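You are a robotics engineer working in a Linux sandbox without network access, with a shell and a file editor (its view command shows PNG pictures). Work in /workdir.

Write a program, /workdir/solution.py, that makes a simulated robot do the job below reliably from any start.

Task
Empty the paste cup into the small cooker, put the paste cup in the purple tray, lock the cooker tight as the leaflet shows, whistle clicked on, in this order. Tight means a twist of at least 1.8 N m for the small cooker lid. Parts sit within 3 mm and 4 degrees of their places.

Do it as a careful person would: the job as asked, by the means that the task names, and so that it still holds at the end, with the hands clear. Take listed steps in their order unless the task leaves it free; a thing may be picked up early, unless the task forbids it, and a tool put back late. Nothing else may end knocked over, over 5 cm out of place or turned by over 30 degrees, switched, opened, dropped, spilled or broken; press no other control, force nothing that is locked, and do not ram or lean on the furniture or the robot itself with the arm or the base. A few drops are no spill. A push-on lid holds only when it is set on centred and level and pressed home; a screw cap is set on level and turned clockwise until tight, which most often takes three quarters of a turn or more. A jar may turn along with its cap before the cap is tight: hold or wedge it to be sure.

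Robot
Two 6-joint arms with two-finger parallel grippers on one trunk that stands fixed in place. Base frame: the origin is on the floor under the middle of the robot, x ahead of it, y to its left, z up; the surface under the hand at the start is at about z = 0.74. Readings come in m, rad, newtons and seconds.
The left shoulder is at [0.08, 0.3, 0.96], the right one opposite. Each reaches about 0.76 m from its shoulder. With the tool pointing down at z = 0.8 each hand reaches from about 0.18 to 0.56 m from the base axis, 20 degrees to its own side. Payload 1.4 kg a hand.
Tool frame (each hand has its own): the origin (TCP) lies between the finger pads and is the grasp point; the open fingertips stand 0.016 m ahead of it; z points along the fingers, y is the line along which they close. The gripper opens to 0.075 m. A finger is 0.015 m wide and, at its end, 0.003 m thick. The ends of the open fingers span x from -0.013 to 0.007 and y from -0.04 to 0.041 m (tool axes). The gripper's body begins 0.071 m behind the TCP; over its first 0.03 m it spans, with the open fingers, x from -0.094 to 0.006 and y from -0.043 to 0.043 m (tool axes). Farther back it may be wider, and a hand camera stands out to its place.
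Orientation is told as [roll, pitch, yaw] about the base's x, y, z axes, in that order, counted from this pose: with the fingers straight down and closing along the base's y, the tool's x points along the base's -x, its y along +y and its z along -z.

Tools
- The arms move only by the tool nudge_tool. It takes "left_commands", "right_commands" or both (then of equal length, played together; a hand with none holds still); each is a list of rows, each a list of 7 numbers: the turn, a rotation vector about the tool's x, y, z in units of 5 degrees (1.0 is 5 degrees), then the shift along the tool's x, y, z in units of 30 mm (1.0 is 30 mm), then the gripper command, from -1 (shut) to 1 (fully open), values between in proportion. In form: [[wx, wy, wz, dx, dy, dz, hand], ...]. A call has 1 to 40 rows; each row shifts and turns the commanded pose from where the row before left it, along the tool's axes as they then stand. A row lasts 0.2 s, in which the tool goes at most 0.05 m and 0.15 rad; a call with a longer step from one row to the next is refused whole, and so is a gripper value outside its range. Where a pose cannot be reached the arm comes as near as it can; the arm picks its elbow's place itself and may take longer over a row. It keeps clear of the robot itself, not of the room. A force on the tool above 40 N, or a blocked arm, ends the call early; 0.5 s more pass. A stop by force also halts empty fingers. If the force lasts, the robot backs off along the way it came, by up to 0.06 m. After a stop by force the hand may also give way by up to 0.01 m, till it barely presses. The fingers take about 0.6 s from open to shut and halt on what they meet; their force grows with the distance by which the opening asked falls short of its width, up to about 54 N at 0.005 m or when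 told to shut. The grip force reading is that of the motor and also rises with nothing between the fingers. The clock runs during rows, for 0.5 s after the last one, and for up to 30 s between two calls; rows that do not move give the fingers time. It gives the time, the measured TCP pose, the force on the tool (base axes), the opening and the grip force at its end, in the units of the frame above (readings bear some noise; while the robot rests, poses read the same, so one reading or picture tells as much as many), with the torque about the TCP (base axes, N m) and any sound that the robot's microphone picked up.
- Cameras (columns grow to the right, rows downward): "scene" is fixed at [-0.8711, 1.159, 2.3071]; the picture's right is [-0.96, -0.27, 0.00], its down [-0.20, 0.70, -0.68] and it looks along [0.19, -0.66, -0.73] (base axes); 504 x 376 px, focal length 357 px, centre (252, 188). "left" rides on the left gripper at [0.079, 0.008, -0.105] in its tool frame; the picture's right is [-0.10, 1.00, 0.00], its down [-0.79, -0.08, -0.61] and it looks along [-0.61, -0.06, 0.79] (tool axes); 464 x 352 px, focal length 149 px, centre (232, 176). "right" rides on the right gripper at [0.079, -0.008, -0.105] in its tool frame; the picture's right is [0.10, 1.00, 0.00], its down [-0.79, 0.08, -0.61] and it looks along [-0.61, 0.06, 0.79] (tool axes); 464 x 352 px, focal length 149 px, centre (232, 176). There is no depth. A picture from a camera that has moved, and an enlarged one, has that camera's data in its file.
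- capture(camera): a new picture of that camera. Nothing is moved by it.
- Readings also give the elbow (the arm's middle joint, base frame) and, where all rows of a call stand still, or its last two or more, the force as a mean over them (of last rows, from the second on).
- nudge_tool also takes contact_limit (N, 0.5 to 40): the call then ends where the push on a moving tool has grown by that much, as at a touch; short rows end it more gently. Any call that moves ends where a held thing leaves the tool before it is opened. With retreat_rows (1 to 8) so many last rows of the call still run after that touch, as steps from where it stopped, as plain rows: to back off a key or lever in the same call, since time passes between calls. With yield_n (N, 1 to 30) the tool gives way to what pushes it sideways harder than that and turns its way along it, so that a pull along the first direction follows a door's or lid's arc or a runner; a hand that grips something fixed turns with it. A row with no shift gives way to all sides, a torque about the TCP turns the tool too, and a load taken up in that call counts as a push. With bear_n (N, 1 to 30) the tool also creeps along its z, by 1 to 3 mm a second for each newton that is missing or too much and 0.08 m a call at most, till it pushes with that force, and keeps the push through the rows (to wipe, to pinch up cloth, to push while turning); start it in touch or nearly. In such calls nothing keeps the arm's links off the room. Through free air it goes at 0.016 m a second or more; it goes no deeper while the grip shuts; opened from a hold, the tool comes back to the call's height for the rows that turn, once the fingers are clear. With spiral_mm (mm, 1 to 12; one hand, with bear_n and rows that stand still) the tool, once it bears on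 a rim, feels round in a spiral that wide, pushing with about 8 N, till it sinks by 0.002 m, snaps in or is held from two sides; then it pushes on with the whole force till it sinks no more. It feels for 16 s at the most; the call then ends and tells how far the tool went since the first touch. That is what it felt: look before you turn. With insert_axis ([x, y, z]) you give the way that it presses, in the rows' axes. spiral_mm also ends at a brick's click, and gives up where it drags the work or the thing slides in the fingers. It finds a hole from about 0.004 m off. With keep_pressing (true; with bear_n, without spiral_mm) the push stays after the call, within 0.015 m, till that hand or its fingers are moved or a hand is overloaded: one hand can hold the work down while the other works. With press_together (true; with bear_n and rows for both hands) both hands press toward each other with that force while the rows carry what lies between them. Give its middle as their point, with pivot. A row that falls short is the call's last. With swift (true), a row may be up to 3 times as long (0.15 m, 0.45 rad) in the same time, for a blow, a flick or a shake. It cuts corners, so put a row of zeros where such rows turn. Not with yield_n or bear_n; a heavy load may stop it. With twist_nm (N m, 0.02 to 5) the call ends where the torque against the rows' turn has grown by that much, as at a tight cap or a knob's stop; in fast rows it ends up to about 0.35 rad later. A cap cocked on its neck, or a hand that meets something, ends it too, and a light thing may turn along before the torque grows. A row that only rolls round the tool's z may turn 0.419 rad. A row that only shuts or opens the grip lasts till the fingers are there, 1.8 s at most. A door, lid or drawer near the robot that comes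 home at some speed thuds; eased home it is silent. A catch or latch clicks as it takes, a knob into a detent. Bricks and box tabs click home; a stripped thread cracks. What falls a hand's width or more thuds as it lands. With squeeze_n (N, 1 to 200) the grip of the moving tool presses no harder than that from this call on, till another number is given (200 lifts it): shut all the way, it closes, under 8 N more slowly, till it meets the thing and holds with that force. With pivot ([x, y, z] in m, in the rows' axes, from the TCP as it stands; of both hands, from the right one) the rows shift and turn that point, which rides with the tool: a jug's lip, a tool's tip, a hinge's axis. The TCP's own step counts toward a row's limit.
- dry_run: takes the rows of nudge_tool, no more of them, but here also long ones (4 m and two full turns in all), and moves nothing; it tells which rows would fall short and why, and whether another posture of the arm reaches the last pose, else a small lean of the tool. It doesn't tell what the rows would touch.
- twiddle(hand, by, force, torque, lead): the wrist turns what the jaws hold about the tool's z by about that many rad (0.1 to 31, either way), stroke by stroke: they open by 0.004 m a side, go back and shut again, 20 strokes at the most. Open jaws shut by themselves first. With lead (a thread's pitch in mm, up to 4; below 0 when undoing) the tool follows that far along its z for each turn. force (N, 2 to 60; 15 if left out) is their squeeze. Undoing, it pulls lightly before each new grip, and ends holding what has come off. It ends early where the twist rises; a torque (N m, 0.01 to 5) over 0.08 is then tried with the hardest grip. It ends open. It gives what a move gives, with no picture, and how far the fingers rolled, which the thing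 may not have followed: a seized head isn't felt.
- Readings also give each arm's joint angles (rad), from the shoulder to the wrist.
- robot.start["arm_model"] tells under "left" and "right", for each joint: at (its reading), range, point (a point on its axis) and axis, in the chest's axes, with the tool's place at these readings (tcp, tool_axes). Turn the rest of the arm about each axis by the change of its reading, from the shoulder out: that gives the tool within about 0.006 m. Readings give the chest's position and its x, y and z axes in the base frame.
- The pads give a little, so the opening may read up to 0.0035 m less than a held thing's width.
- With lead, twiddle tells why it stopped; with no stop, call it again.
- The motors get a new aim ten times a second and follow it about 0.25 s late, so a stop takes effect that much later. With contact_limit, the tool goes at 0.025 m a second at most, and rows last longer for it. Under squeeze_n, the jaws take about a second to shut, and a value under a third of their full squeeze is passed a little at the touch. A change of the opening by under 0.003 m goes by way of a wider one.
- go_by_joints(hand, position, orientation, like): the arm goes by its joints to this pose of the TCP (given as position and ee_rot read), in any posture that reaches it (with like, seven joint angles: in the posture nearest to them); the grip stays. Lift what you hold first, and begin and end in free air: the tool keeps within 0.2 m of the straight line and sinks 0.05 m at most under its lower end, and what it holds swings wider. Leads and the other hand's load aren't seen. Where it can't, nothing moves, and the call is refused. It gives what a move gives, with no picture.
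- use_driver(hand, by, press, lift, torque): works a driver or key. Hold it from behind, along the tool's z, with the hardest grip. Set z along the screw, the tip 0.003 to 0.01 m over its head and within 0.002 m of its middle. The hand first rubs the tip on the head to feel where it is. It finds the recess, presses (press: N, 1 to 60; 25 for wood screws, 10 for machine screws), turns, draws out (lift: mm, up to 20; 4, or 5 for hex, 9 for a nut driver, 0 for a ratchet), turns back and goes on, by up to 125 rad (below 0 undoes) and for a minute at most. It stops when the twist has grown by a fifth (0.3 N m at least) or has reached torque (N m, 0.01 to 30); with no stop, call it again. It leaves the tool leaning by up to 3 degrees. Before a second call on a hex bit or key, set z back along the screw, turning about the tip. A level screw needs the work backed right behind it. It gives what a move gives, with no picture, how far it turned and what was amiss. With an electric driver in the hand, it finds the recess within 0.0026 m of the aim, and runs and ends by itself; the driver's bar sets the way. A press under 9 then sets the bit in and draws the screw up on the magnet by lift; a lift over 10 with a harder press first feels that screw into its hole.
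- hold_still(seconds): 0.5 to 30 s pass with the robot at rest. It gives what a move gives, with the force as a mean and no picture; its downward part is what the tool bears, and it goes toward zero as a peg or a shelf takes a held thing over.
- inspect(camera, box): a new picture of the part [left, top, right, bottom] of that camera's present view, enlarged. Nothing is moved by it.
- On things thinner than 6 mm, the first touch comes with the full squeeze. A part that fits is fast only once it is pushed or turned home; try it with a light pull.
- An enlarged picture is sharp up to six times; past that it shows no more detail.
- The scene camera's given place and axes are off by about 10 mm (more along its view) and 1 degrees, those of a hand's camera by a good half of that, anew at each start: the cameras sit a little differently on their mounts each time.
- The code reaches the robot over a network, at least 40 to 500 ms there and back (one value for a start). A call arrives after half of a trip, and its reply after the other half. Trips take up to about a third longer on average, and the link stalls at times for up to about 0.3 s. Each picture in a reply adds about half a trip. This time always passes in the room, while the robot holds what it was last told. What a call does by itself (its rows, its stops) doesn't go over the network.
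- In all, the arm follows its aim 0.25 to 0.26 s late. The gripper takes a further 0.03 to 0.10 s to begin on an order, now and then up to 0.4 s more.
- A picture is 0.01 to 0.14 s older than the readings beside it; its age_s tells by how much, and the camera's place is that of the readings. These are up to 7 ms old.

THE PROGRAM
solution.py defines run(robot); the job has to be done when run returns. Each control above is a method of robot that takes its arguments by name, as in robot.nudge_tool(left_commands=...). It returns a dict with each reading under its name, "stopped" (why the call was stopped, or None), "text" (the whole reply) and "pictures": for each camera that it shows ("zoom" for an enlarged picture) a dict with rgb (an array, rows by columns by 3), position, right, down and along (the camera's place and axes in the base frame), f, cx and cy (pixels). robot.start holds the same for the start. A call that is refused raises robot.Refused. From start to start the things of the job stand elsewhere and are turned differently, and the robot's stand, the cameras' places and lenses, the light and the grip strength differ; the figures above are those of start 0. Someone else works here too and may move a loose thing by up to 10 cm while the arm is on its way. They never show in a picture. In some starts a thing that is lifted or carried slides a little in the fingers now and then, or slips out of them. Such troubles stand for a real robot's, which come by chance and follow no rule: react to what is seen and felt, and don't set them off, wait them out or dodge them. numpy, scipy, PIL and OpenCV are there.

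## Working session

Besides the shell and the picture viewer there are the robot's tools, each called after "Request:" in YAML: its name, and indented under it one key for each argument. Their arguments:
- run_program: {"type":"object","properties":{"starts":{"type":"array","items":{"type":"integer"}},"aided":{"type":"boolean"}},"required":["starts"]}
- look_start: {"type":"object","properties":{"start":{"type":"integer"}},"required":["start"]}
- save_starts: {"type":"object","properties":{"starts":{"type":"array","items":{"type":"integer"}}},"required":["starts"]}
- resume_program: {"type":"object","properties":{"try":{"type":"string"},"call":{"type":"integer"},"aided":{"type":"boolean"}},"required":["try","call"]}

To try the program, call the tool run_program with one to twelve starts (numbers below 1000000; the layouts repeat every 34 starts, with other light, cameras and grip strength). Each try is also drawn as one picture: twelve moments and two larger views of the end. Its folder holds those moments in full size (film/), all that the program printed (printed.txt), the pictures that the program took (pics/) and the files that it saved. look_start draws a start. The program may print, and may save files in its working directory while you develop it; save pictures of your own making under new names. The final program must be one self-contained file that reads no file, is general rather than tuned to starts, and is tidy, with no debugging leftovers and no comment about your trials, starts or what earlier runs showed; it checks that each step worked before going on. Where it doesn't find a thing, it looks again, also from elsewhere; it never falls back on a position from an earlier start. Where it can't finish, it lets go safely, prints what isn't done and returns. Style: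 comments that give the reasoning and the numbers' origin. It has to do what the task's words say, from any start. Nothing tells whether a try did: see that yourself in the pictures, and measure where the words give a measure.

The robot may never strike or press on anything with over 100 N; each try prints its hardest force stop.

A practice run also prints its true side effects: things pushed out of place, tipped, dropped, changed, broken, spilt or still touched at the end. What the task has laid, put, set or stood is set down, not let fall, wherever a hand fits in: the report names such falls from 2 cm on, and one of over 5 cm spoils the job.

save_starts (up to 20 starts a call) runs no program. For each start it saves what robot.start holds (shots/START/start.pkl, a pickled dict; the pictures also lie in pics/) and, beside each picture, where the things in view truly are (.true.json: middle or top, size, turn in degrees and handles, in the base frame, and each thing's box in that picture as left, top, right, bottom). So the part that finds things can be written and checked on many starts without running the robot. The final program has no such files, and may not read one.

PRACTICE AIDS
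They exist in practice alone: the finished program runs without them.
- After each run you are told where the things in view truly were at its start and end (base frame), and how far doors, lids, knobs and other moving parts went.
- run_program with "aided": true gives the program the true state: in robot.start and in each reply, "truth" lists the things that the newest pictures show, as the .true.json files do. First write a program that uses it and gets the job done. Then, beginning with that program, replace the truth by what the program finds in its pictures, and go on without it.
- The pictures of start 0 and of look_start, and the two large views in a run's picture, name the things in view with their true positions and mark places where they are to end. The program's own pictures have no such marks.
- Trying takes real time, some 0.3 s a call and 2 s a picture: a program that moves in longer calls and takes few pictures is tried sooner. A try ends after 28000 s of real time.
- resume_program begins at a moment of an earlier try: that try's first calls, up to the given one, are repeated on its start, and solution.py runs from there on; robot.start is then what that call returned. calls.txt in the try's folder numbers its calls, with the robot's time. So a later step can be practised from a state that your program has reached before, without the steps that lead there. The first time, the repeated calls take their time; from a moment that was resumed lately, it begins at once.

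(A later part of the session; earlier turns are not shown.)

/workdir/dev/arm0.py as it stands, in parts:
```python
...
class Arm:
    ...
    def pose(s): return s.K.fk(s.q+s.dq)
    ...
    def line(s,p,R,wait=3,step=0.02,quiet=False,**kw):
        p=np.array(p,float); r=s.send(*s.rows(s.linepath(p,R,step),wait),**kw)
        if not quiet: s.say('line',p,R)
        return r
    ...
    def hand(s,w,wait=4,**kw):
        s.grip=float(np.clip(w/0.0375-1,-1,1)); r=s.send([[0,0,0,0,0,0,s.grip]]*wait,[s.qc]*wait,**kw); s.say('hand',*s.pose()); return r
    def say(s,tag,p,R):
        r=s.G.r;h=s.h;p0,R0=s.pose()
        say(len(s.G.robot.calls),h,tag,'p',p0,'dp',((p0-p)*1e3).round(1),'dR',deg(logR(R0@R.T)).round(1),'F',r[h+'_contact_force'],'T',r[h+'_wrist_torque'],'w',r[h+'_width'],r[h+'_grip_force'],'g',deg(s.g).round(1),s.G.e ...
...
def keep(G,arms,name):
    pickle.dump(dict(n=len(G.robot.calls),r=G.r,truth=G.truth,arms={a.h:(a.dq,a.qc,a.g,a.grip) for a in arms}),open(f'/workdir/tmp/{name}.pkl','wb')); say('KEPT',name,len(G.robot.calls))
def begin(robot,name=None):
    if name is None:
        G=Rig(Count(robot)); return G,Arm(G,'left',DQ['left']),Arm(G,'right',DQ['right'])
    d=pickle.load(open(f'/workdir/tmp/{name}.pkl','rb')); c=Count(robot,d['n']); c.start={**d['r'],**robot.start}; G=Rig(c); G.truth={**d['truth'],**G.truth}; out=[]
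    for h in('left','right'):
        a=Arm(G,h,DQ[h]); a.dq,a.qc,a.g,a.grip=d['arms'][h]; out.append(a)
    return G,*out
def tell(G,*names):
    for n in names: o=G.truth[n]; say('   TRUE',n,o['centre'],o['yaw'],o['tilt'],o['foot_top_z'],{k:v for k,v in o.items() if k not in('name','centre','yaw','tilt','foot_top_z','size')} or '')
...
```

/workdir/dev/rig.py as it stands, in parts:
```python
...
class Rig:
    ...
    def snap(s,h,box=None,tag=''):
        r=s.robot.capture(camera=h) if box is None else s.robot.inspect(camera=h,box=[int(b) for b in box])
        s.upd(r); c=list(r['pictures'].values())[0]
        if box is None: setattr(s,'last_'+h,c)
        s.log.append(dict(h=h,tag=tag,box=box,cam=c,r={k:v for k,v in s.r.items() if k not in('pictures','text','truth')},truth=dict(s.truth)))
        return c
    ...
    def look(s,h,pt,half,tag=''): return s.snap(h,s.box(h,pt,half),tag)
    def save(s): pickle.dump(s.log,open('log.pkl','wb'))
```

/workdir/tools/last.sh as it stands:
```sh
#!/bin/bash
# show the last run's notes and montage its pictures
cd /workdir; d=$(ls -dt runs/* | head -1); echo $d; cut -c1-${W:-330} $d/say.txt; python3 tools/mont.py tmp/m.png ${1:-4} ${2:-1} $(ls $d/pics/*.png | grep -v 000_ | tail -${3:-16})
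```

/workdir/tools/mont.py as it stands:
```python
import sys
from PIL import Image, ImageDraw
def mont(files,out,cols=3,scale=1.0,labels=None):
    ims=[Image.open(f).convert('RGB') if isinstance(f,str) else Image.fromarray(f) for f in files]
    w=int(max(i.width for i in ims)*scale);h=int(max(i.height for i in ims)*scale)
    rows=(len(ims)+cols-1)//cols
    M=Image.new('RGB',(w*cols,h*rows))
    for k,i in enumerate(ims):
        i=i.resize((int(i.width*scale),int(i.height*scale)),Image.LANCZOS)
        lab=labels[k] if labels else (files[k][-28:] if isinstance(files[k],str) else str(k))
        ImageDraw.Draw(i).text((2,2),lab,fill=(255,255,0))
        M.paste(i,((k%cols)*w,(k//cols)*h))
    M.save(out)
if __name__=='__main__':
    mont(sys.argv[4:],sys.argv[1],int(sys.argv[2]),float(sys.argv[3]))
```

```bash
cd /workdir && tools/last.sh 4 1 8
```

```text
runs/011_start0
66 right hand p [ 0.5648 -0.2659  0.9586] dp [0. 0. 0.] dR [0. 0. 0.] F [-1.1, 0.3, -1.4] T [-0.01, -0.03, -0.05] w 0.0597 0.0 g [-0.1 -0.2  0.9 -1.7 -0.1  0. ] 
67 right joints p [ 0.431  -0.5551  0.9569] dp [-2.1 -3.7 14.9] dR [-0.7 -0.7 -0.6] F [-2.8, 3.1, -1.5] T [-0.05, 0.02, -0.03] w 0.0597 0.1 g [-0.1  0.3  1.  -1.8 -0.1  0. ] 
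69 right line p [ 0.4305 -0.5518  0.8227] dp [-2.6 -0.3 10.7] dR [-0.4 -0.5  0.1] F [0.6, -1.0, 0.9] T [0.01, 0.03, 0.0] w 0.0597 0.0 g [ 0.   1.8  1.  -2.5 -0.1  0. ] 
71 right line p [ 0.4296 -0.5507  0.7684] dp [-3.6  0.7 -3.6] dR [0.2 0.2 0.1] F [0.5, -0.4, 0.8] T [0.0, 0.03, 0.05] w 0.0597 0.3 g [ 0.2  1.8  1.  -2.5 -0.1  0.2] 
72 right line p [ 0.4305 -0.5489  0.769 ] dp [-2.7  2.5 -3. ] dR [ 0.5  0.5 -0.1] F [-1.6, 1.6, -0.3] T [-0.03, -0.01, 0.0] w 0.0597 0.1 g [ 0.2  1.8  0.8 -2.5 -0.1  0.2] 
74 right hand p [ 0.4317 -0.5502  0.7696] dp [0. 0. 0.] dR [0. 0. 0.] F [-3.4, 0.8, 0.1] T [-0.12, -0.23, -0.09] w 0.0386 54.1 g [ 0.2  1.8  0.8 -2.5 -0.1  0.2] 
   TRUE small cooker lid [0.467, -0.525, 0.765] -146.0 0 [0.74, 0.79] 
75 right line p [ 0.4229 -0.546   0.782 ] dp [-10.2   5.4 -20. ] dR [2.  2.9 0.1] F [-0.1, -0.1, -4.3] T [-0.08, 0.06, 0.01] w 0.0386 54.5 g [ 0.2 -0.6  0.8 -2.5 -0.1  0.2] 
   TRUE small cooker lid [0.458, -0.518, 0.775] -145.0 3 [0.742, 0.808] 
77 right line p [ 0.4347 -0.5506  0.9231] dp [1.5 0.8 1.1] dR [ 0.2  0.4 -0.1] F [0.2, 0.3, -3.8] T [-0.05, 0.08, 0.01] w 0.0386 54.3 g [ 0.2 -1.3  0.8 -2.5 -0.1  0.2] 
   TRUE small cooker lid [0.469, -0.526, 0.916] -146.0 0 [0.89, 0.942] 
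79 right line p [ 0.4501 -0.212   0.9312] dp [-7.2  1.2  9.2] dR [0.2 0.5 0.2] F [-3.1, -1.0, -3.9] T [-0.03, 0.07, 0.05] w 0.0386 53.7 g [ 0.2 -0.1  0.8 -2.9  0.   0.2] 
   TRUE small cooker lid [0.489, -0.202, 0.926] -165.0 0 [0.901, 0.951] 
81 left joints p [0.4955 0.0674 0.8591] dp [-4.5  7.4 -0.9] dR [0.8 1.  1.1] F [0.4, 0.0, 0.1] T [0.05, 0.03, 0.05] w 0.0751 0.1 g [ 0.3  0.9  0.  -0.9 -1.2 -0.2] 
   TRUE small cooker lid [0.49, -0.202, 0.926] -165.0 0 [0.901, 0.952] 
   TRUE gasket [0.556, -0.187, 0.849] -123.0 1 [0.845, 0.854] 
KEPT l1 82
```

View /workdir/tmp/m.png

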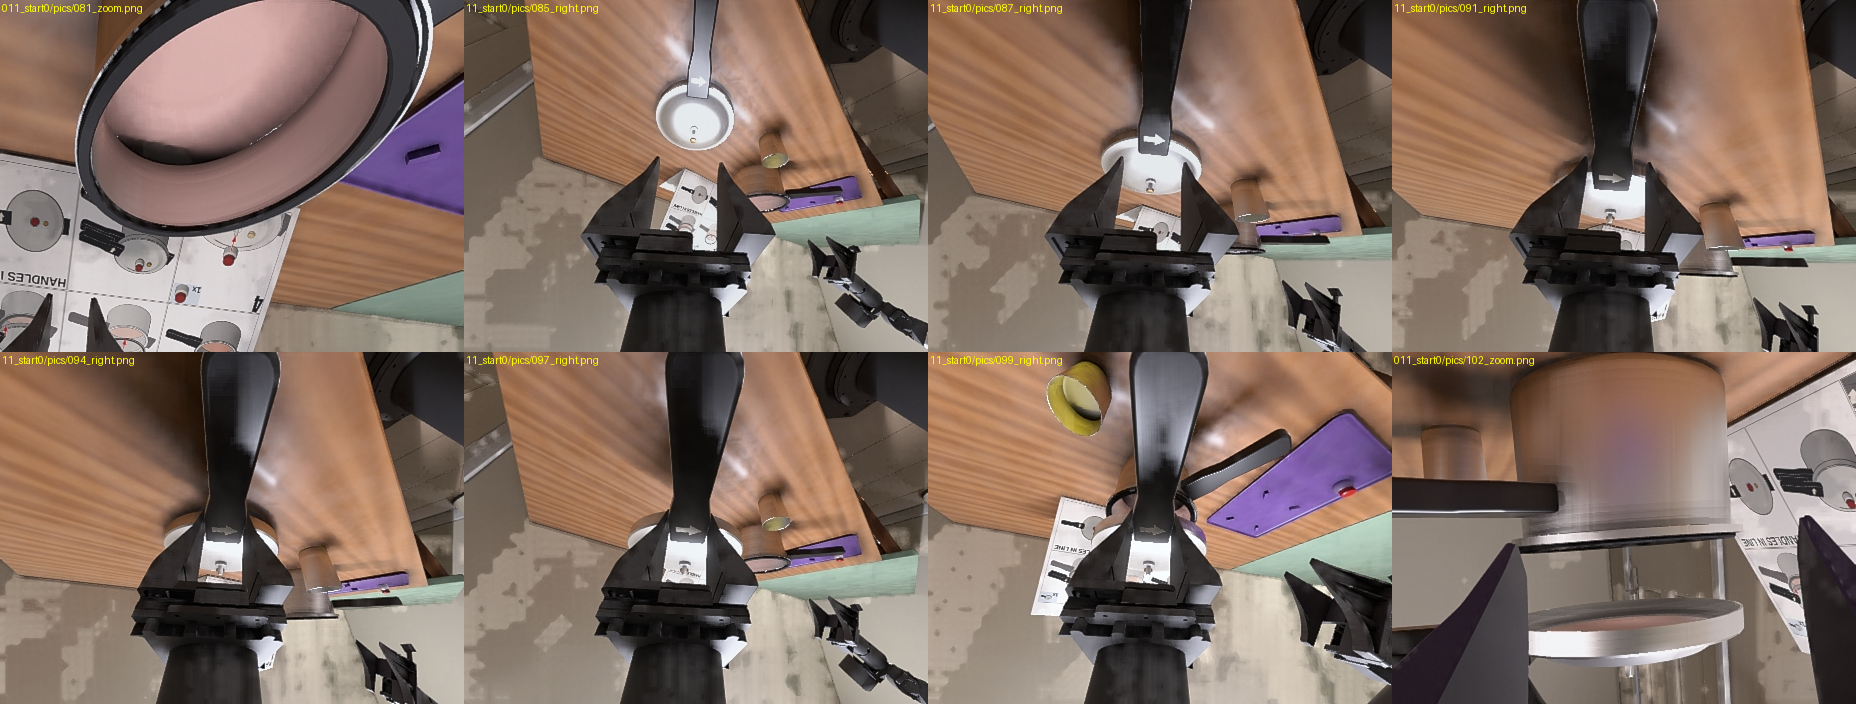

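```bash
cd /workdir && tail -32 runs/011_start0/calls.txt | cut -c1-150 | head -16; cat > solution.py <<'EOF'
import sys; sys.path.insert(0,'/workdir/dev')
from arm0 import *
def u(a): return np.array([np.cos(rad(a)),np.sin(rad(a)),0])
def lidaxis(G):
    o=G.truth['small cooker lid']; return np.array(o['centre'])-0.0625*u(o['yaw']),o['yaw']
def run(robot):
    G,L,R=begin(robot,'l1'); LID='small cooker lid'
    pot=np.array([0.5588,-0.186,0.848]); r=0.105
    a=195; O=ori(a-180,-20); p=pot+r*u(a); p[2]=0.772+0.125
    for z in(0.125,0.115,0.113):
        p[2]=0.772+z; R.line(p,O); R.line(p,O); G.snap('right'); tell(G,LID); say(lidaxis(G)); p[:2]=(R.pose()[0]+pot-lidaxis(G)[0])[:2]
    G.look('left',pot,0.13)
    p[2]-=0.03
    R.line(p,O,step=0.003,contact_limit=6); G.look('left',pot,0.13); tell(G,LID,'gasket','small cooker')
    keep(G,(L,R),'l2')
    p0,O0=R.pose()
    for i in range(1,7):
        Q=Rz(rad(-10*i)); R.line(pot+Q@(p0-pot)-[0,0,0.004],Q@O0,step=0.005); G.snap('right'); tell(G,LID,'gasket','small cooker')
    G.look('left',pot,0.13); G.save()
EOF
```

```text
51 80.7 s nudge_tool
52 82.2 s nudge_tool
53 83.6 s nudge_tool
54 85.1 s nudge_tool
55 85.2 s capture
56 85.5 s inspect
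57 88.2 s nudge_tool
58 88.3 s capture
59 88.5 s inspect
60 90.3 s nudge_tool
61 90.5 s capture
62 92.9 s nudge_tool
63 93.0 s capture
64 93.3 s inspect
65 93.4 s inspect
66 95.2 s nudge_tool
```

Request:
resume_program:
  try: "runs/011_start0"
  call: 82
  aided: true

```text
start 0: the program ran to its end; ended at 148 s after 25 calls; force stops 0; side effects: kanji lid is still touched; picture: runs/012_start0/film.png
truly, at the start (base frame, m): paste cup middle [0.437, -0.315, 0.776], turned -90.0 degrees; small cooker middle [0.509, -0.157, 0.794], turned 150.0 degrees; kanji tray top [0.491, 0.119, 0.744], turned -93.0 degrees; gasket middle [0.546, 0.115, 0.757], turned -93.0 degrees; small cooker lid middle [0.468, -0.527, 0.765], turned -145.0 degrees; red-topped whistle middle [0.41, 0.184, 0.759], turned 87.0 degrees; purple tray middle [0.491, 0.119, 0.747], turned -93.0 degrees; leaflet middle [0.787, -0.185, 0.873], turned -90.0 degrees
truly, at the end (base frame, m): paste cup middle [0.437, -0.315, 0.776], turned -90.0 degrees; small cooker middle [0.529, -0.125, 0.794], turned 107.0 degrees; kanji tray top [0.491, 0.119, 0.744], turned -93.0 degrees; gasket middle [0.544, -0.179, 0.848], turned -166.0 degrees; small cooker lid middle [0.501, -0.134, 0.863], turned 135.0 degrees; red-topped whistle middle [0.41, 0.184, 0.759], turned 87.0 degrees; purple tray middle [0.491, 0.119, 0.747], turned -93.0 degrees; leaflet middle [0.787, -0.185, 0.873], turned -90.0 degrees
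```

```bash
cd /workdir && tools/last.sh 4 1 12
```

```text
runs/012_start0
83 right line p [ 0.4514 -0.2145  0.8976] dp [-6.  -1.3  0.6] dR [-0.2  1.  -0.3] F [-0.2, 0.3, -2.7] T [-0.02, 0.13, -0.02] w 0.0388 53.5 g [ 0.2  0.2  0.8 -4.1  0.   0.2] 
84 right line p [ 0.4553 -0.2131  0.8959] dp [-2.1  0.  -1.1] dR [-0.1  0.7 -0.1] F [-2.8, -1.1, -3.6] T [-0.03, 0.15, 0.0] w 0.0388 54.3 g [ 0.2  0.2  0.8 -4.7  0.   0.2] 
   TRUE small cooker lid [0.495, -0.201, 0.889] -166.0 1 [0.863, 0.916] 
(array([ 0.5556, -0.1859,  0.889 ]), -166.0)
86 right line p [ 0.4602 -0.213   0.8912] dp [1.8 0.3 4.2] dR [ 0.2 -0.7  0.1] F [0.5, 0.3, -2.1] T [0.0, 0.15, 0.01] w 0.0388 54.2 g [ 0.2  0.5  0.8 -4.7  0.   0.2] 
87 right line p [ 0.4582 -0.2129  0.8859] dp [-0.3  0.4 -1.1] dR [-0.   0.1 -0. ] F [0.2, 0.2, -2.5] T [0.02, 0.06, 0.0] w 0.0388 54.2 g [ 0.2  0.5  0.8 -4.7  0.   0.2] 
   TRUE small cooker lid [0.498, -0.201, 0.88] -165.0 0 [0.855, 0.906] 
(array([ 0.5584, -0.1848,  0.88  ]), -165.0)
89 right line p [ 0.4581 -0.2133  0.8845] dp [-0.5  0.8 -0.5] dR [0.  0.3 0.1] F [-0.5, -0.1, -2.3] T [-0.01, 0.13, -0.02] w 0.0388 54.1 g [ 0.2  0.5  0.8 -4.7  0.   0.2] 
90 right line p [ 0.4592 -0.2137  0.8845] dp [ 0.6  0.4 -0.5] dR [ 0.  -0.1 -0. ] F [1.8, 0.5, -3.1] T [-0.05, 0.13, -0.04] w 0.0388 53.6 g [ 0.2  0.5  0.8 -4.7  0.   0.2] 
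   TRUE small cooker lid [0.499, -0.201, 0.879] -165.0 0 [0.853, 0.905] 
(array([ 0.5594, -0.1848,  0.879 ]), -165.0)
93 right line p [ 0.457  -0.2134  0.8687] dp [-1.6  1.5 13.7] dR [0.2 0.1 0.1] F [-1.8, 0.0, 2.1] T [-0.03, 0.02, 0.02] w 0.0388 54.0 g [ 0.2  0.5  0.8 -4.7  0.   0.2] ["stopped in row 10 (right hand): the force on the tool changed by as much as was asked; the commanded pose now lies on the row's line, as far along as the tool g
   TRUE small cooker lid [0.497, -0.201, 0.863] -165.0 0 [0.838, 0.888] 
   TRUE gasket [0.558, -0.186, 0.848] -123.0 0 [0.845, 0.851] 
   TRUE small cooker [0.51, -0.158, 0.794] 150.0 0 [0.74, 0.848] 
KEPT l2 94
95 right line p [ 0.4537 -0.1961  0.8682] dp [-0.1 -0.9  3.5] dR [-0.1 -0.2  1.5] F [0.6, -1.2, 2.6] T [-0.1, 0.38, 0.28] w 0.0388 54.3 g [ 0.2  0.7  0.8 -4.7  0.3  1.6] 
   TRUE small cooker lid [0.495, -0.192, 0.863] -174.0 0 [0.838, 0.888] 
   TRUE gasket [0.557, -0.186, 0.848] -123.0 0 [0.845, 0.851] 
   TRUE small cooker [0.51, -0.158, 0.794] 150.0 0 [0.74, 0.848] 
97 right line p [ 0.4519 -0.1773  0.8678] dp [-1.9 -0.4  3.1] dR [-0.1  0.1  0.4] F [-2.4, -1.2, 2.6] T [-0.22, 0.34, 0.31] w 0.0388 54.4 g [ 0.2  1.3  0.8 -4.7  0.4  2. ] 
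   TRUE small cooker lid [0.494, -0.181, 0.863] 175.0 0 [0.838, 0.888] 
   TRUE gasket [0.556, -0.188, 0.848] -128.0 0 [0.845, 0.851] 
   TRUE small cooker [0.511, -0.155, 0.794] 145.0 0 [0.74, 0.848] 
99 right line p [ 0.4521 -0.1586  0.8676] dp [-4.9  0.2  2.9] dR [-0.2  0.8  0.1] F [-4.0, -2.6, 4.3] T [0.09, -0.06, 0.36] w 0.0388 53.7 g [ 0.2  1.7  0.8 -4.7  0.5  2. ] 
   TRUE small cooker lid [0.493, -0.17, 0.863] 165.0 0 [0.838, 0.888] 
   TRUE gasket [0.553, -0.188, 0.848] -137.0 0 [0.845, 0.851] 
   TRUE small cooker [0.514, -0.148, 0.794] 136.0 0 [0.74, 0.848] 
101 right line p [ 0.4558 -0.141   0.8673] dp [-7.4  0.5  2.6] dR [-0.1  1.3  0.3] F [-5.5, -3.1, 5.0] T [0.21, -0.31, 0.29] w 0.0388 53.6 g [ 0.2  2.3  0.8 -4.8  0.9  2. ] 
   TRUE small cooker lid [0.494, -0.16, 0.863] 155.0 0 [0.838, 0.888] 
   TRUE gasket [0.551, -0.187, 0.848] -147.0 0 [0.845, 0.851] 
   TRUE small cooker [0.519, -0.142, 0.794] 126.0 0 [0.74, 0.848] 
103 right line p [ 0.4627 -0.1235  0.8673] dp [-9.7  2.1  2.6] dR [0.3 1.7 0.2] F [-6.2, -3.1, 7.7] T [0.26, -0.33, 0.27] w 0.0388 54.1 g [ 0.2  2.9  0.8 -5.1  1.8  2. ] 
   TRUE small cooker lid [0.497, -0.147, 0.863] 145.0 0 [0.838, 0.888] 
   TRUE gasket [0.548, -0.184, 0.848] -156.0 0 [0.845, 0.851] 
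   TRUE small cooker [0.524, -0.134, 0.794] 117.0 0 [0.74, 0.848] 
105 right line p [ 0.4719 -0.1058  0.8671] dp [-12.3   5.7   2.4] dR [ 0.6  1.9 -0. ] F [-7.5, -2.8, 9.1] T [0.36, -0.37, 0.15] w 0.0388 53.8 g [ 0.2  3.5  0.5 -5.6  3.1  2. ] 
   TRUE small cooker lid [0.501, -0.134, 0.863] 135.0 0 [0.838, 0.888] 
   TRUE gasket [0.544, -0.179, 0.848] -166.0 0 [0.845, 0.851] 
   TRUE small cooker [0.529, -0.125, 0.794] 107.0 0 [0.74, 0.848] 
```

View /workdir/tmp/m.png

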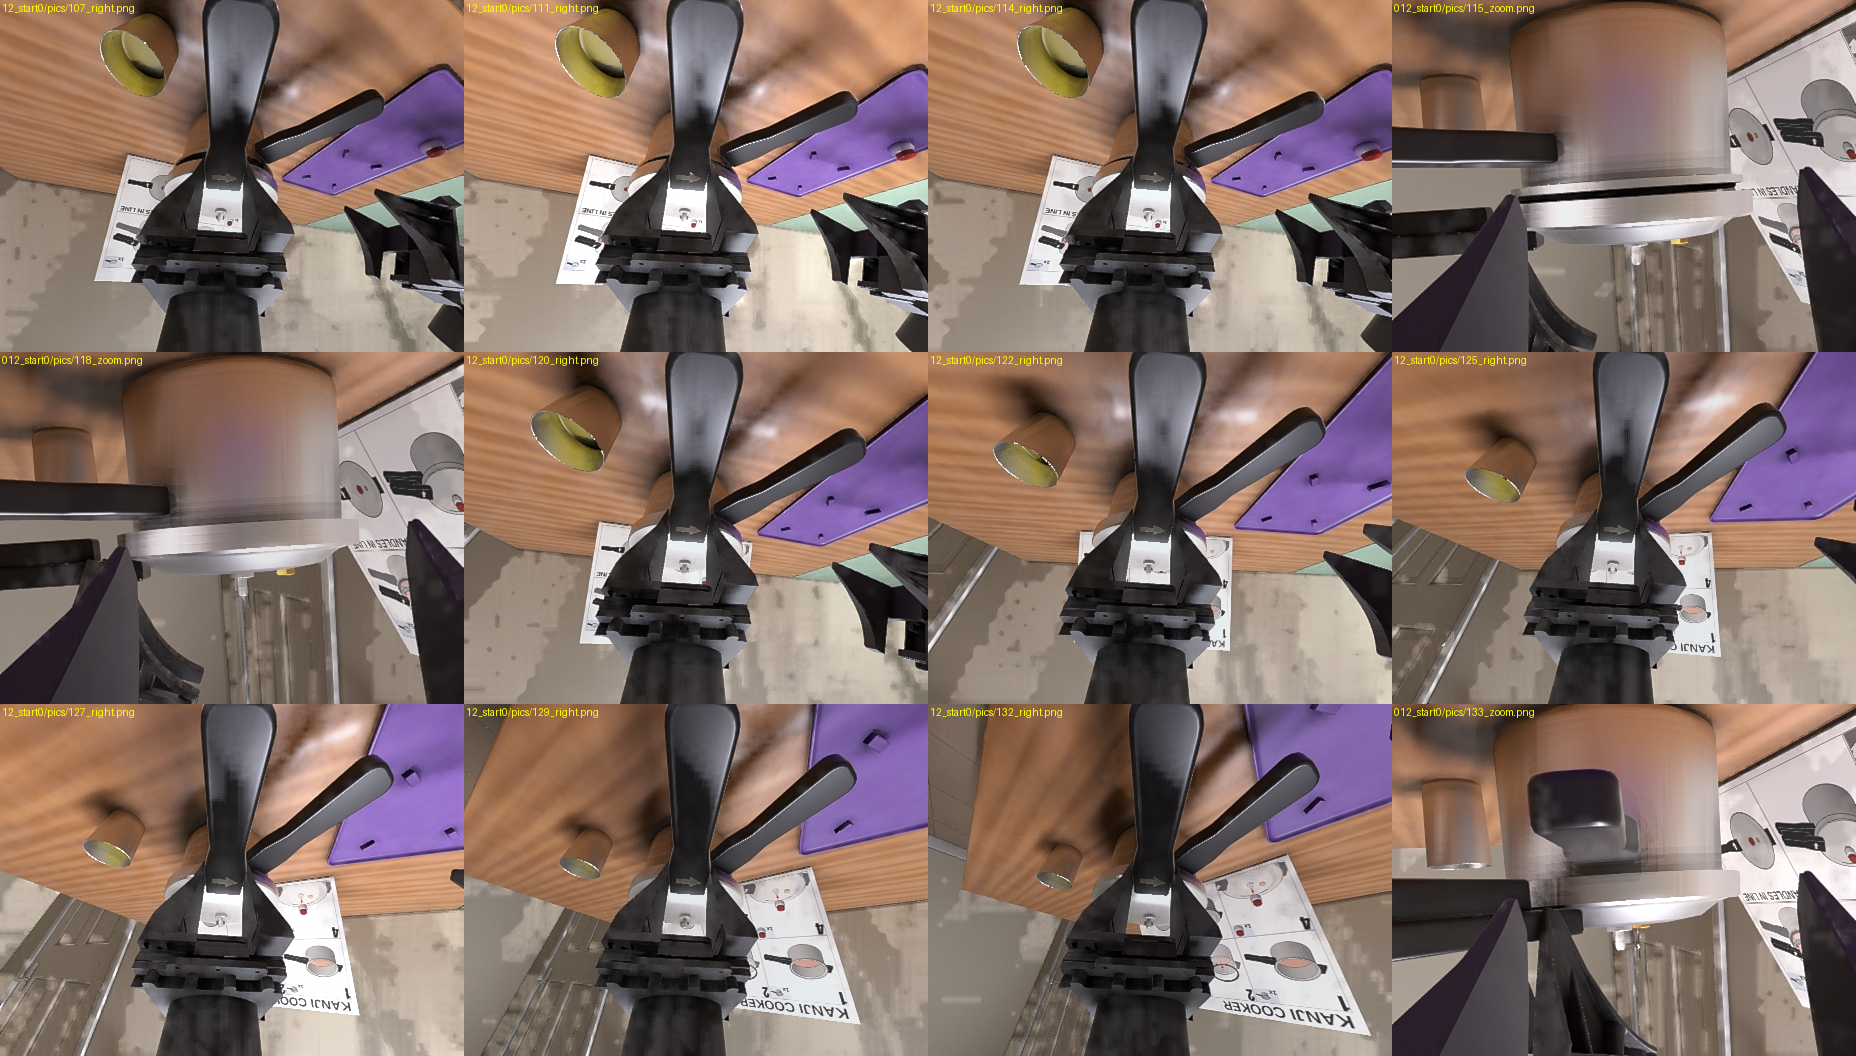

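```bash
cd /workdir && cat > solution.py <<'EOF'
import sys; sys.path.insert(0,'/workdir/dev')
from arm0 import *
def u(a): return np.array([np.cos(rad(a)),np.sin(rad(a)),0])
def lidaxis(G):
    o=G.truth['small cooker lid']; return np.array(o['centre'])-0.0625*u(o['yaw']),o['yaw']
def rel(G):
    a,b=G.truth['small cooker lid'],G.truth['small cooker']; say('   lid',a['yaw'],a['tilt'],a['foot_top_z'],'pot',b['yaw'],'rel',(a['yaw']-b['yaw']+180)%360-180,'axis',np.array(b['centre'])-0.0575*u(b['yaw']))
def run(robot):
    G,L,R=begin(robot,'l1'); LID='small cooker lid'
    pot=np.array([0.5588,-0.186,0.848]); r=0.105
    a=260; O=ori(a-180,0)@Ry(rad(-20)).T; O=ori(a-180,-20); p=pot+r*u(a); p[2]=0.772+0.15; R.line(p,O)
    for z in(0.125,0.115,0.113):
        p[2]=0.772+z; R.line(p,O,quiet=True); R.line(p,O,quiet=True); G.snap('right'); tell(G,LID); say(lidaxis(G)); p[:2]=(R.pose()[0]+pot-lidaxis(G)[0])[:2]
    p[2]-=0.03
    R.line(p,O,step=0.003,contact_limit=6); G.look('left',pot,0.13); tell(G,LID,'gasket','small cooker')
    p0,O0=R.pose()
    for i in range(1,11):
        Q=Rz(rad(-10*i)); R.line(pot+Q@(p0-pot)-[0,0,0.004],Q@O0,step=0.005); G.snap('right'); rel(G)
    G.look('left',pot,0.13); G.save()
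EOF
```

```text
(no output)
```

Request:
resume_program:
  try: "runs/011_start0"
  call: 82
  aided: true

```text
start 0: the program ran to its end; ended at 160 s after 33 calls; force stops 0; side effects: kanji lid is still touched; picture: runs/013_start0/film.png
truly, at the start (base frame, m): paste cup middle [0.437, -0.315, 0.776], turned -90.0 degrees; small cooker middle [0.509, -0.157, 0.794], turned 150.0 degrees; kanji tray top [0.491, 0.119, 0.744], turned -93.0 degrees; gasket middle [0.546, 0.115, 0.757], turned -93.0 degrees; small cooker lid middle [0.468, -0.527, 0.765], turned -145.0 degrees; red-topped whistle middle [0.41, 0.184, 0.759], turned 87.0 degrees; purple tray middle [0.491, 0.119, 0.747], turned -93.0 degrees; leaflet middle [0.787, -0.185, 0.873], turned -90.0 degrees
truly, at the end (base frame, m): paste cup middle [0.437, -0.315, 0.776], turned -90.0 degrees; small cooker middle [0.59, -0.13, 0.794], turned 67.0 degrees; kanji tray top [0.491, 0.119, 0.744], turned -93.0 degrees; gasket middle [0.567, -0.18, 0.848], turned 153.0 degrees; small cooker lid middle [0.509, -0.159, 0.863], turned 160.0 degrees; red-topped whistle middle [0.41, 0.184, 0.759], turned 87.0 degrees; purple tray middle [0.491, 0.119, 0.747], turned -93.0 degrees; leaflet middle [0.787, -0.185, 0.873], turned -90.0 degrees
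```

```bash
cd /workdir && W=200 tools/last.sh 4 1 12
```

```text
runs/013_start0
83 right line p [ 0.5431 -0.2916  0.924 ] dp [ 2.6 -2.2  2. ] dR [-1.  -0.1 -0.2] F [-4.5, 0.7, -3.7] T [-0.13, 0.01, -0.03] w 0.0384 54.3 g [ 0.2 -0.1  1.3 -2.9 -0.8  0.1] 
   TRUE small cooker lid [0.547, -0.244, 0.89] -100.0 1 [0.864, 0.917] 
(array([ 0.5579, -0.1824,  0.89  ]), -100.0)
   TRUE small cooker lid [0.551, -0.248, 0.885] -100.0 1 [0.857, 0.913] 
(array([ 0.5619, -0.1864,  0.885 ]), -100.0)
   TRUE small cooker lid [0.547, -0.248, 0.88] -101.0 0 [0.854, 0.907] 
(array([ 0.5589, -0.1866,  0.88  ]), -101.0)
93 right line p [ 0.5376 -0.2901  0.8686] dp [-1.9 -0.9 13.6] dR [ 0.1  0.5 -0.2] F [1.2, 0.5, 0.6] T [-0.07, 0.33, -0.05] w 0.0384 54.1 g [ 0.1 -1.6  2.6 -3.4 -1.2  0.1] ["stopped in row 8 (right han
   TRUE small cooker lid [0.545, -0.247, 0.863] -101.0 0 [0.838, 0.888] 
   TRUE gasket [0.556, -0.186, 0.848] -124.0 0 [0.845, 0.851] 
   TRUE small cooker [0.509, -0.158, 0.794] 150.0 0 [0.74, 0.848] 
95 right line p [ 0.519  -0.2873  0.8685] dp [-0.8 -2.5  3.8] dR [-0.1  0.  -0.7] F [4.9, -1.1, 3.1] T [0.15, 0.58, -0.02] w 0.0384 53.6 g [ 0.3 -1.6  2.6 -3.6 -1.2  0.1] 
   lid -112.0 0 [0.838, 0.888] pot 147.0 rel 101.0 axis [ 0.5602 -0.1903  0.794 ]
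97 right line p [ 0.5006 -0.2841  0.8688] dp [-2.6 -7.6  4.2] dR [-0.2  0.1 -0.2] F [3.4, -4.9, 4.1] T [0.53, 0.32, 0.2] w 0.0384 54.0 g [ 1.2 -1.6  2.6 -4.5 -1.2  0.6] 
   lid -121.0 0 [0.838, 0.888] pot 141.0 rel 98.0 axis [ 0.5567 -0.1962  0.794 ]
99 right line p [ 0.481  -0.2723  0.8688] dp [-7.4 -6.8  4.2] dR [-1.4  0.8  0.5] F [2.6, -5.6, 4.2] T [0.38, 0.36, 0.31] w 0.0384 54.0 g [ 1.5 -1.6  2.6 -6.2 -1.4  1.7] 
   lid -130.0 0 [0.838, 0.888] pot 133.0 rel 97.0 axis [ 0.5502 -0.1961  0.794 ]
101 right line p [ 0.4663 -0.2548  0.8689] dp [-9.3 -2.7  4.3] dR [-1.4  1.3  0.6] F [-0.8, -4.5, 5.2] T [0.29, 0.16, 0.35] w 0.0384 54.3 g [ 1.5 -1.6  2.6 -8.4 -1.5  2.4] 
   lid -140.0 0 [0.838, 0.888] pot 125.0 rel 95.0 axis [ 0.547  -0.1901  0.794 ]
103 right line p [ 0.4566 -0.2366  0.8685] dp [-8.8  0.   3.9] dR [-0.7  0.9  0.4] F [-1.1, -3.6, 5.7] T [0.14, 0.3, 0.37] w 0.0384 54.1 g [  1.5  -1.6   2.6 -10.   -1.5   2.6] 
   lid -150.0 0 [0.838, 0.888] pot 115.0 rel 95.0 axis [ 0.5473 -0.1881  0.794 ]
105 right line p [ 0.4543 -0.216   0.8687] dp [-3.8  3.6  4.1] dR [-0.2 -0.2  0.7] F [-0.1, -3.3, 5.0] T [-0.06, 0.38, 0.39] w 0.0384 54.3 g [  1.5  -1.6   2.6 -10.4  -1.5   2.7] 
   lid -160.0 0 [0.838, 0.888] pot 106.0 rel 94.0 axis [ 0.5518 -0.1833  0.794 ]
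107 right line p [ 0.4543 -0.195   0.868 ] dp [0.6 6.6 3.4] dR [ 0.  -1.4  1.3] F [-4.0, -3.6, 2.3] T [-0.17, 0.2, 0.31] w 0.0384 53.5 g [  1.3  -1.    2.1 -10.4  -1.5   3.1] 
   lid -169.0 0 [0.838, 0.888] pot 97.0 rel 94.0 axis [ 0.557  -0.1801  0.794 ]
109 right line p [ 0.458  -0.1761  0.8677] dp [5.4 7.  3. ] dR [-0.1 -2.4  1. ] F [-3.8, -2.2, 3.1] T [-0.43, 0.25, 0.28] w 0.0384 54.0 g [ 1.1 -0.4  1.5 -8.3 -1.5  3.3] 
   lid -179.0 0 [0.838, 0.888] pot 87.0 rel 94.0 axis [ 0.563  -0.1794  0.794 ]
111 right line p [ 0.4635 -0.1587  0.8671] dp [8.8 6.1 2.4] dR [-0.5 -2.8  1. ] F [-1.5, -3.3, 3.5] T [-0.5, 0.33, 0.33] w 0.0384 53.7 g [ 1.1 -0.3  1.5 -5.8 -1.7  3.9] 
   lid 171.0 0 [0.838, 0.888] pot 77.0 rel 94.0 axis [ 0.5671 -0.18    0.794 ]
113 right line p [ 0.4685 -0.1425  0.867 ] dp [8.5 4.5 2.4] dR [-0.9 -2.7  0.4] F [0.1, -1.1, 2.6] T [-0.92, 0.48, 0.31] w 0.0384 53.6 g [ 1.  -0.3  1.5 -3.9 -2.6  3.9] 
   lid 160.0 0 [0.837, 0.888] pot 67.0 rel 93.0 axis [ 0.5675 -0.1829  0.794 ]
```

```bash
cd /workdir && cat > solution.py <<'EOF'
import sys; sys.path.insert(0,'/workdir/dev')
from arm0 import *
def u(a): return np.array([np.cos(rad(a)),np.sin(rad(a)),0])
def rel(G):
    a,b=G.truth['small cooker lid'],G.truth['small cooker']; ax=np.array(b['centre'])-0.0575*u(b['yaw']); r=G.r; t=[]
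    for h in('right','left'):
        F=np.array(r.get(h+'_mean force',r[h+'_contact_force'])); t.append(np.cross(np.array(r[h+'_position'])-ax,F)[2]+r[h+'_wrist_torque'][2])
    say('   lid',a['yaw'],a['tilt'],a['foot_top_z'],'pot',b['yaw'],b['tilt'],'rel',(a['yaw']-b['yaw']+180)%360-180,'axis',ax,'torque R,L',np.round(t,2),r['left_contact_force'])
def run(robot):
    G,L,R=begin(robot,'l2'); LID='small cooker lid'
    pot=np.array([0.5588,-0.186,0.848]); r=0.105
    O=ori(-100,-50); p=pot+0.19*u(150)+0.02*u(60); p[2]=0.812; p=p-O@[0,0,0.016]
    L.hand(0); L.line(p+[0,0.05,0.08],O); L.line(p+[0,0.02,0],O); L.line(p,O); L.line(p,O); G.snap('left'); G.snap('right'); rel(G)
    keep(G,(L,R),'l3')
    p0,O0=R.pose()
    for i in range(1,15):
        Q=Rz(rad(-5*i)); r=R.line(pot+Q@(p0-pot)-[0,0,0.002],Q@O0,step=0.005); G.snap('right'); rel(G)
        if r['stopped']: break
    G.snap('left'); G.snap('scene'); G.save()
EOF
```

```text
(no output)
```

Request:
resume_program:
  try: "runs/012_start0"
  call: 94
  aided: true

```text
start 0: the program ran to its end; ended at 177 s after 37 calls; force stops 0; side effects: kanji lid is still touched; kanji pot is still touched; picture: runs/014_start0/film.png
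truly, at the start (base frame, m): paste cup middle [0.437, -0.315, 0.776], turned -90.0 degrees; small cooker middle [0.509, -0.157, 0.794], turned 150.0 degrees; kanji tray top [0.491, 0.119, 0.744], turned -93.0 degrees; gasket middle [0.546, 0.115, 0.757], turned -93.0 degrees; small cooker lid middle [0.468, -0.527, 0.765], turned -145.0 degrees; red-topped whistle middle [0.41, 0.184, 0.759], turned 87.0 degrees; purple tray middle [0.491, 0.119, 0.747], turned -93.0 degrees; leaflet middle [0.787, -0.185, 0.873], turned -90.0 degrees
truly, at the end (base frame, m): paste cup middle [0.437, -0.315, 0.776], turned -90.0 degrees; small cooker middle [0.506, -0.138, 0.796], turned 121.0 degrees; kanji tray top [0.491, 0.119, 0.744], turned -93.0 degrees; small cooker lid middle [0.496, -0.133, 0.864], turned 130.0 degrees; red-topped whistle middle [0.41, 0.184, 0.759], turned 87.0 degrees; purple tray middle [0.491, 0.119, 0.747], turned -93.0 degrees; leaflet middle [0.787, -0.185, 0.873], turned -90.0 degrees
```

```bash
cd /workdir && W=220 tools/last.sh 4 1 20
```

```text
runs/014_start0
95 left hand p [0.4964 0.0671 0.8594] dp [0. 0. 0.] dR [0. 0. 0.] F [0.5, -0.4, -0.1] T [0.0, 0.02, 0.0] w 0.0 41.3 g [ 0.4  0.9  0.  -0.9 -1.2 -0.4] 
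96 left line p [ 0.4093 -0.0104  0.9048] dp [2.9 1.2 2.6] dR [0.  0.3 1.5] F [-2.3, 1.4, -0.2] T [0.03, -0.01, 0.02] w 0.0 41.7 g [ 0.7  0.9  0.  -0.6 -1.2 -2. ] 
97 left line p [ 0.4059 -0.041   0.8236] dp [-0.5  0.6  1.3] dR [-0.3  0.4 -0.3] F [1.1, 0.5, 0.4] T [-0.03, 0.0, -0.02] w 0.0 41.2 g [ 0.9  0.9  0.  -1.  -0.7 -1.8] 
98 left line p [ 0.4071 -0.0639  0.8242] dp [ 0.7 -2.3  1.9] dR [-0.3 -0.2 -0.2] F [-2.3, 2.0, 0.5] T [0.0, 0.05, -0.02] w 0.0 42.0 g [ 0.9  0.9  0.  -1.1 -0.6 -1.8] 
99 left line p [ 0.4099 -0.062   0.8235] dp [ 3.5 -0.4  1.3] dR [-0.2 -0.4  0.3] F [0.7, -0.3, 0.8] T [-0.01, 0.06, -0.1] w 0.0 41.4 g [ 0.9  0.9  0.  -1.1 -0.6 -1.8] 
   lid -165.0 0 [0.838, 0.888] pot 150.0 0 rel 45.0 axis [ 0.5598 -0.1867  0.794 ] torque R,L [-0.02 -0.14] [0.7, -0.3, 0.8]
KEPT l3 101
102 right line p [ 0.4545 -0.2048  0.8681] dp [ 0.1 -0.2  1.5] dR [-0.2  0.   1.2] F [1.7, -0.1, 3.1] T [-0.12, 0.21, 0.24] w 0.0388 54.4 g [ 0.2  0.5  0.8 -4.9  0.1  1.1] 
   lid -169.0 0 [0.838, 0.888] pot 150.0 0 rel 41.0 axis [ 0.5598 -0.1867  0.794 ] torque R,L [ 0.26 -0.15] [0.9, -0.8, 0.2]
104 right line p [ 0.4529 -0.1954  0.868 ] dp [-0.4  0.   1.4] dR [-0.1 -0.2  0.8] F [-0.4, -0.4, 1.1] T [-0.18, 0.24, 0.3] w 0.0388 54.4 g [ 0.2  0.6  0.8 -4.9  0.3  1.9] 
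   lid -175.0 0 [0.838, 0.888] pot 149.0 0 rel 36.0 axis [ 0.5593 -0.1876  0.794 ] torque R,L [ 0.34 -0.06] [0.8, 0.3, 0.6]
106 right line p [ 0.4524 -0.1866  0.8679] dp [-0.4 -0.4  1.4] dR [-0.2 -0.2  0.6] F [-4.1, -1.8, 1.9] T [0.06, -0.41, 0.45] w 0.0388 53.6 g [ 0.2  0.9  0.8 -4.9  0.3  2.6] 
   lid -180.0 0 [0.838, 0.888] pot 149.0 0 rel 31.0 axis [ 0.5593 -0.1876  0.794 ] torque R,L [ 0.67 -0.1 ] [0.5, -1.0, 0.8]
108 right line p [ 0.4523 -0.1785  0.8678] dp [-0.9 -1.5  1.2] dR [-0.2  0.1  0.3] F [-2.5, -2.1, 1.8] T [-0.15, 0.14, 0.49] w 0.0388 54.0 g [ 0.2  1.2  0.8 -4.9  0.3  3. ] 
   lid 175.0 0 [0.838, 0.888] pot 147.0 0 rel 28.0 axis [ 0.5592 -0.1893  0.794 ] torque R,L [ 0.79 -0.31] [1.5, 1.1, 0.8]
110 right line p [ 0.4517 -0.1699  0.8676] dp [-2.7 -2.1  1. ] dR [-0.2  0.3  0.2] F [-3.8, -4.2, 2.6] T [0.23, -0.24, 0.59] w 0.0388 53.7 g [ 0.3  1.6  0.5 -4.9  0.3  3.3] 
   lid 170.0 0 [0.838, 0.888] pot 144.0 0 rel 26.0 axis [ 0.5565 -0.1908  0.794 ] torque R,L [ 1.09 -0.45] [1.3, 1.1, -0.1]
112 right line p [ 0.4523 -0.1613  0.8676] dp [-4.1 -2.5  1. ] dR [-0.2  1.2  0.1] F [-4.3, -4.9, 3.8] T [0.36, -0.31, 0.66] w 0.0388 53.9 g [ 0.5  1.6  0.5 -4.9  0.5  3.6] 
   lid 165.0 0 [0.838, 0.888] pot 143.0 0 rel 22.0 axis [ 0.5559 -0.1906  0.794 ] torque R,L [ 1.32 -0.59] [2.2, 3.1, 1.0]
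114 right line p [ 0.4509 -0.1531  0.8676] dp [-8.2 -3.1  1. ] dR [-0.2  1.7 -0.1] F [-3.9, -5.5, 6.1] T [0.55, -0.13, 0.62] w 0.0388 53.7 g [ 0.7  2.1  0.5 -5.1  1.   3.6] 
   lid 160.0 0 [0.837, 0.888] pot 138.0 0 rel 22.0 axis [ 0.5507 -0.1925  0.794 ] torque R,L [ 1.35 -0.81] [1.7, 4.2, 1.3]
116 right line p [ 0.4514 -0.1433  0.8676] dp [-11.2  -1.9   1. ] dR [-0.7  2.2 -0.3] F [-7.7, -6.0, 5.9] T [0.8, -0.6, 0.55] w 0.0388 53.7 g [ 0.7  2.5  0.4 -6.2  1.1  3.6] 
   lid 155.0 1 [0.836, 0.889] pot 136.0 1 rel 19.0 axis [ 0.5484 -0.1909  0.794 ] torque R,L [ 1.5  -1.01] [3.9, 4.2, 0.1]
118 right line p [ 0.4539 -0.1358  0.8674] dp [-13.   -2.5   0.8] dR [-1.3  2.8  0.5] F [-9.0, -5.5, 7.9] T [0.72, -0.64, 0.68] w 0.0388 53.9 g [ 0.7  2.6  0.4 -8.   1.1  3.6] 
   lid 151.0 1 [0.835, 0.891] pot 134.0 1 rel 17.0 axis [ 0.5469 -0.1914  0.795 ] torque R,L [ 1.76 -1.06] [5.0, 4.8, 0.1]
120 right line p [ 0.4574 -0.1282  0.8673] dp [-14.5  -2.8   0.8] dR [-1.4  2.8  1.2] F [-10.5, -6.1, 9.1] T [0.63, -0.58, 0.62] w 0.0388 53.9 g [  0.7   3.    0.4 -11.1   1.1   4.3] 
   lid 147.0 2 [0.834, 0.892] pot 133.0 2 rel 14.0 axis [ 0.5452 -0.1911  0.795 ] torque R,L [ 1.86 -1.12] [4.4, 4.6, 0.6]
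122 right line p [ 0.4624 -0.1195  0.8665] dp [-15.1  -1.4  -0.1] dR [-1.1  2.6  0.5] F [-12.4, -6.9, 10.6] T [0.58, -0.48, 0.55] w 0.0388 54.0 g [  0.7   3.5  -0.4 -12.1   1.2   4.3] 
   lid 141.0 1 [0.834, 0.892] pot 133.0 1 rel 8.0 axis [ 0.5452 -0.1901  0.795 ] torque R,L [ 1.93 -1.16] [4.9, 5.4, 0.1]
124 right line p [ 0.466  -0.1163  0.8668] dp [-17.7  -5.    0.2] dR [-2.   4.   2.2] F [-14.5, -6.7, 10.8] T [0.56, -0.87, 0.84] w 0.0387 54.2 g [  0.4   3.6  -0.5 -14.5   1.3   6. ] 
   lid 139.0 2 [0.832, 0.895] pot 131.0 2 rel 8.0 axis [ 0.5437 -0.1894  0.795 ] torque R,L [ 2.45 -1.42] [3.5, 8.7, 0.4]
126 right line p [ 0.4691 -0.1088  0.8665] dp [-21.4  -3.8  -0.1] dR [-1.8  5.1  2.8] F [-15.9, -6.5, 12.5] T [0.5, -0.73, 1.1] w 0.0391 53.9 g [  0.1   3.6  -0.5 -17.7   2.1   8.3] 
   lid 136.0 3 [0.83, 0.898] pot 127.0 3 rel 9.0 axis [ 0.5406 -0.1879  0.796 ] torque R,L [ 2.92 -1.76] [4.6, 11.3, 3.3]
128 right line p [ 0.4734 -0.1016  0.8662] dp [-24.4  -2.3  -0.3] dR [-1.4  5.1  1.8] F [-19.3, -6.4, 13.4] T [0.43, -0.61, 1.15] w 0.0391 54.1 g [ -0.7   3.9  -1.2 -21.4   3.1   9.4] 
   lid 130.0 3 [0.83, 0.898] pot 121.0 3 rel 9.0 axis [ 0.5356 -0.1873  0.796 ] torque R,L [ 3.23 -2.06] [5.9, 11.5, 3.9]
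```

```bash
cd /workdir && ls runs/014_start0/pics/*.png | tail -20 | tr '\n' ' '; P=($(ls runs/014_start0/pics/*.png | tail -18)); python3 tools/mont.py tmp/m.png 4 1 ${P[0]} ${P[1]} ${P[9]} ${P[11]} ${P[12]} ${P[15]} ${P[16]} ${P[17]}
```

```text
runs/014_start0/pics/120_zoom.png runs/014_start0/pics/127_left.png runs/014_start0/pics/128_right.png runs/014_start0/pics/130_right.png runs/014_start0/pics/132_right.png runs/014_start0/pics/135_right.png runs/014_start0/pics/137_right.png runs/014_start0/pics/139_right.png runs/014_start0/pics/142_right.png runs/014_start0/pics/144_right.png runs/014_start0/pics/146_right.png runs/014_start0/pics/148_right.png runs/014_start0/pics/151_right.png runs/014_start0/pics/153_right.png runs/014_start0/pics/155_right.png runs/014_start0/pics/157_right.png runs/014_start0/pics/160_right.png runs/014_start0/pics/161_left.png runs/014_start0/pics/162_scene.png 
```

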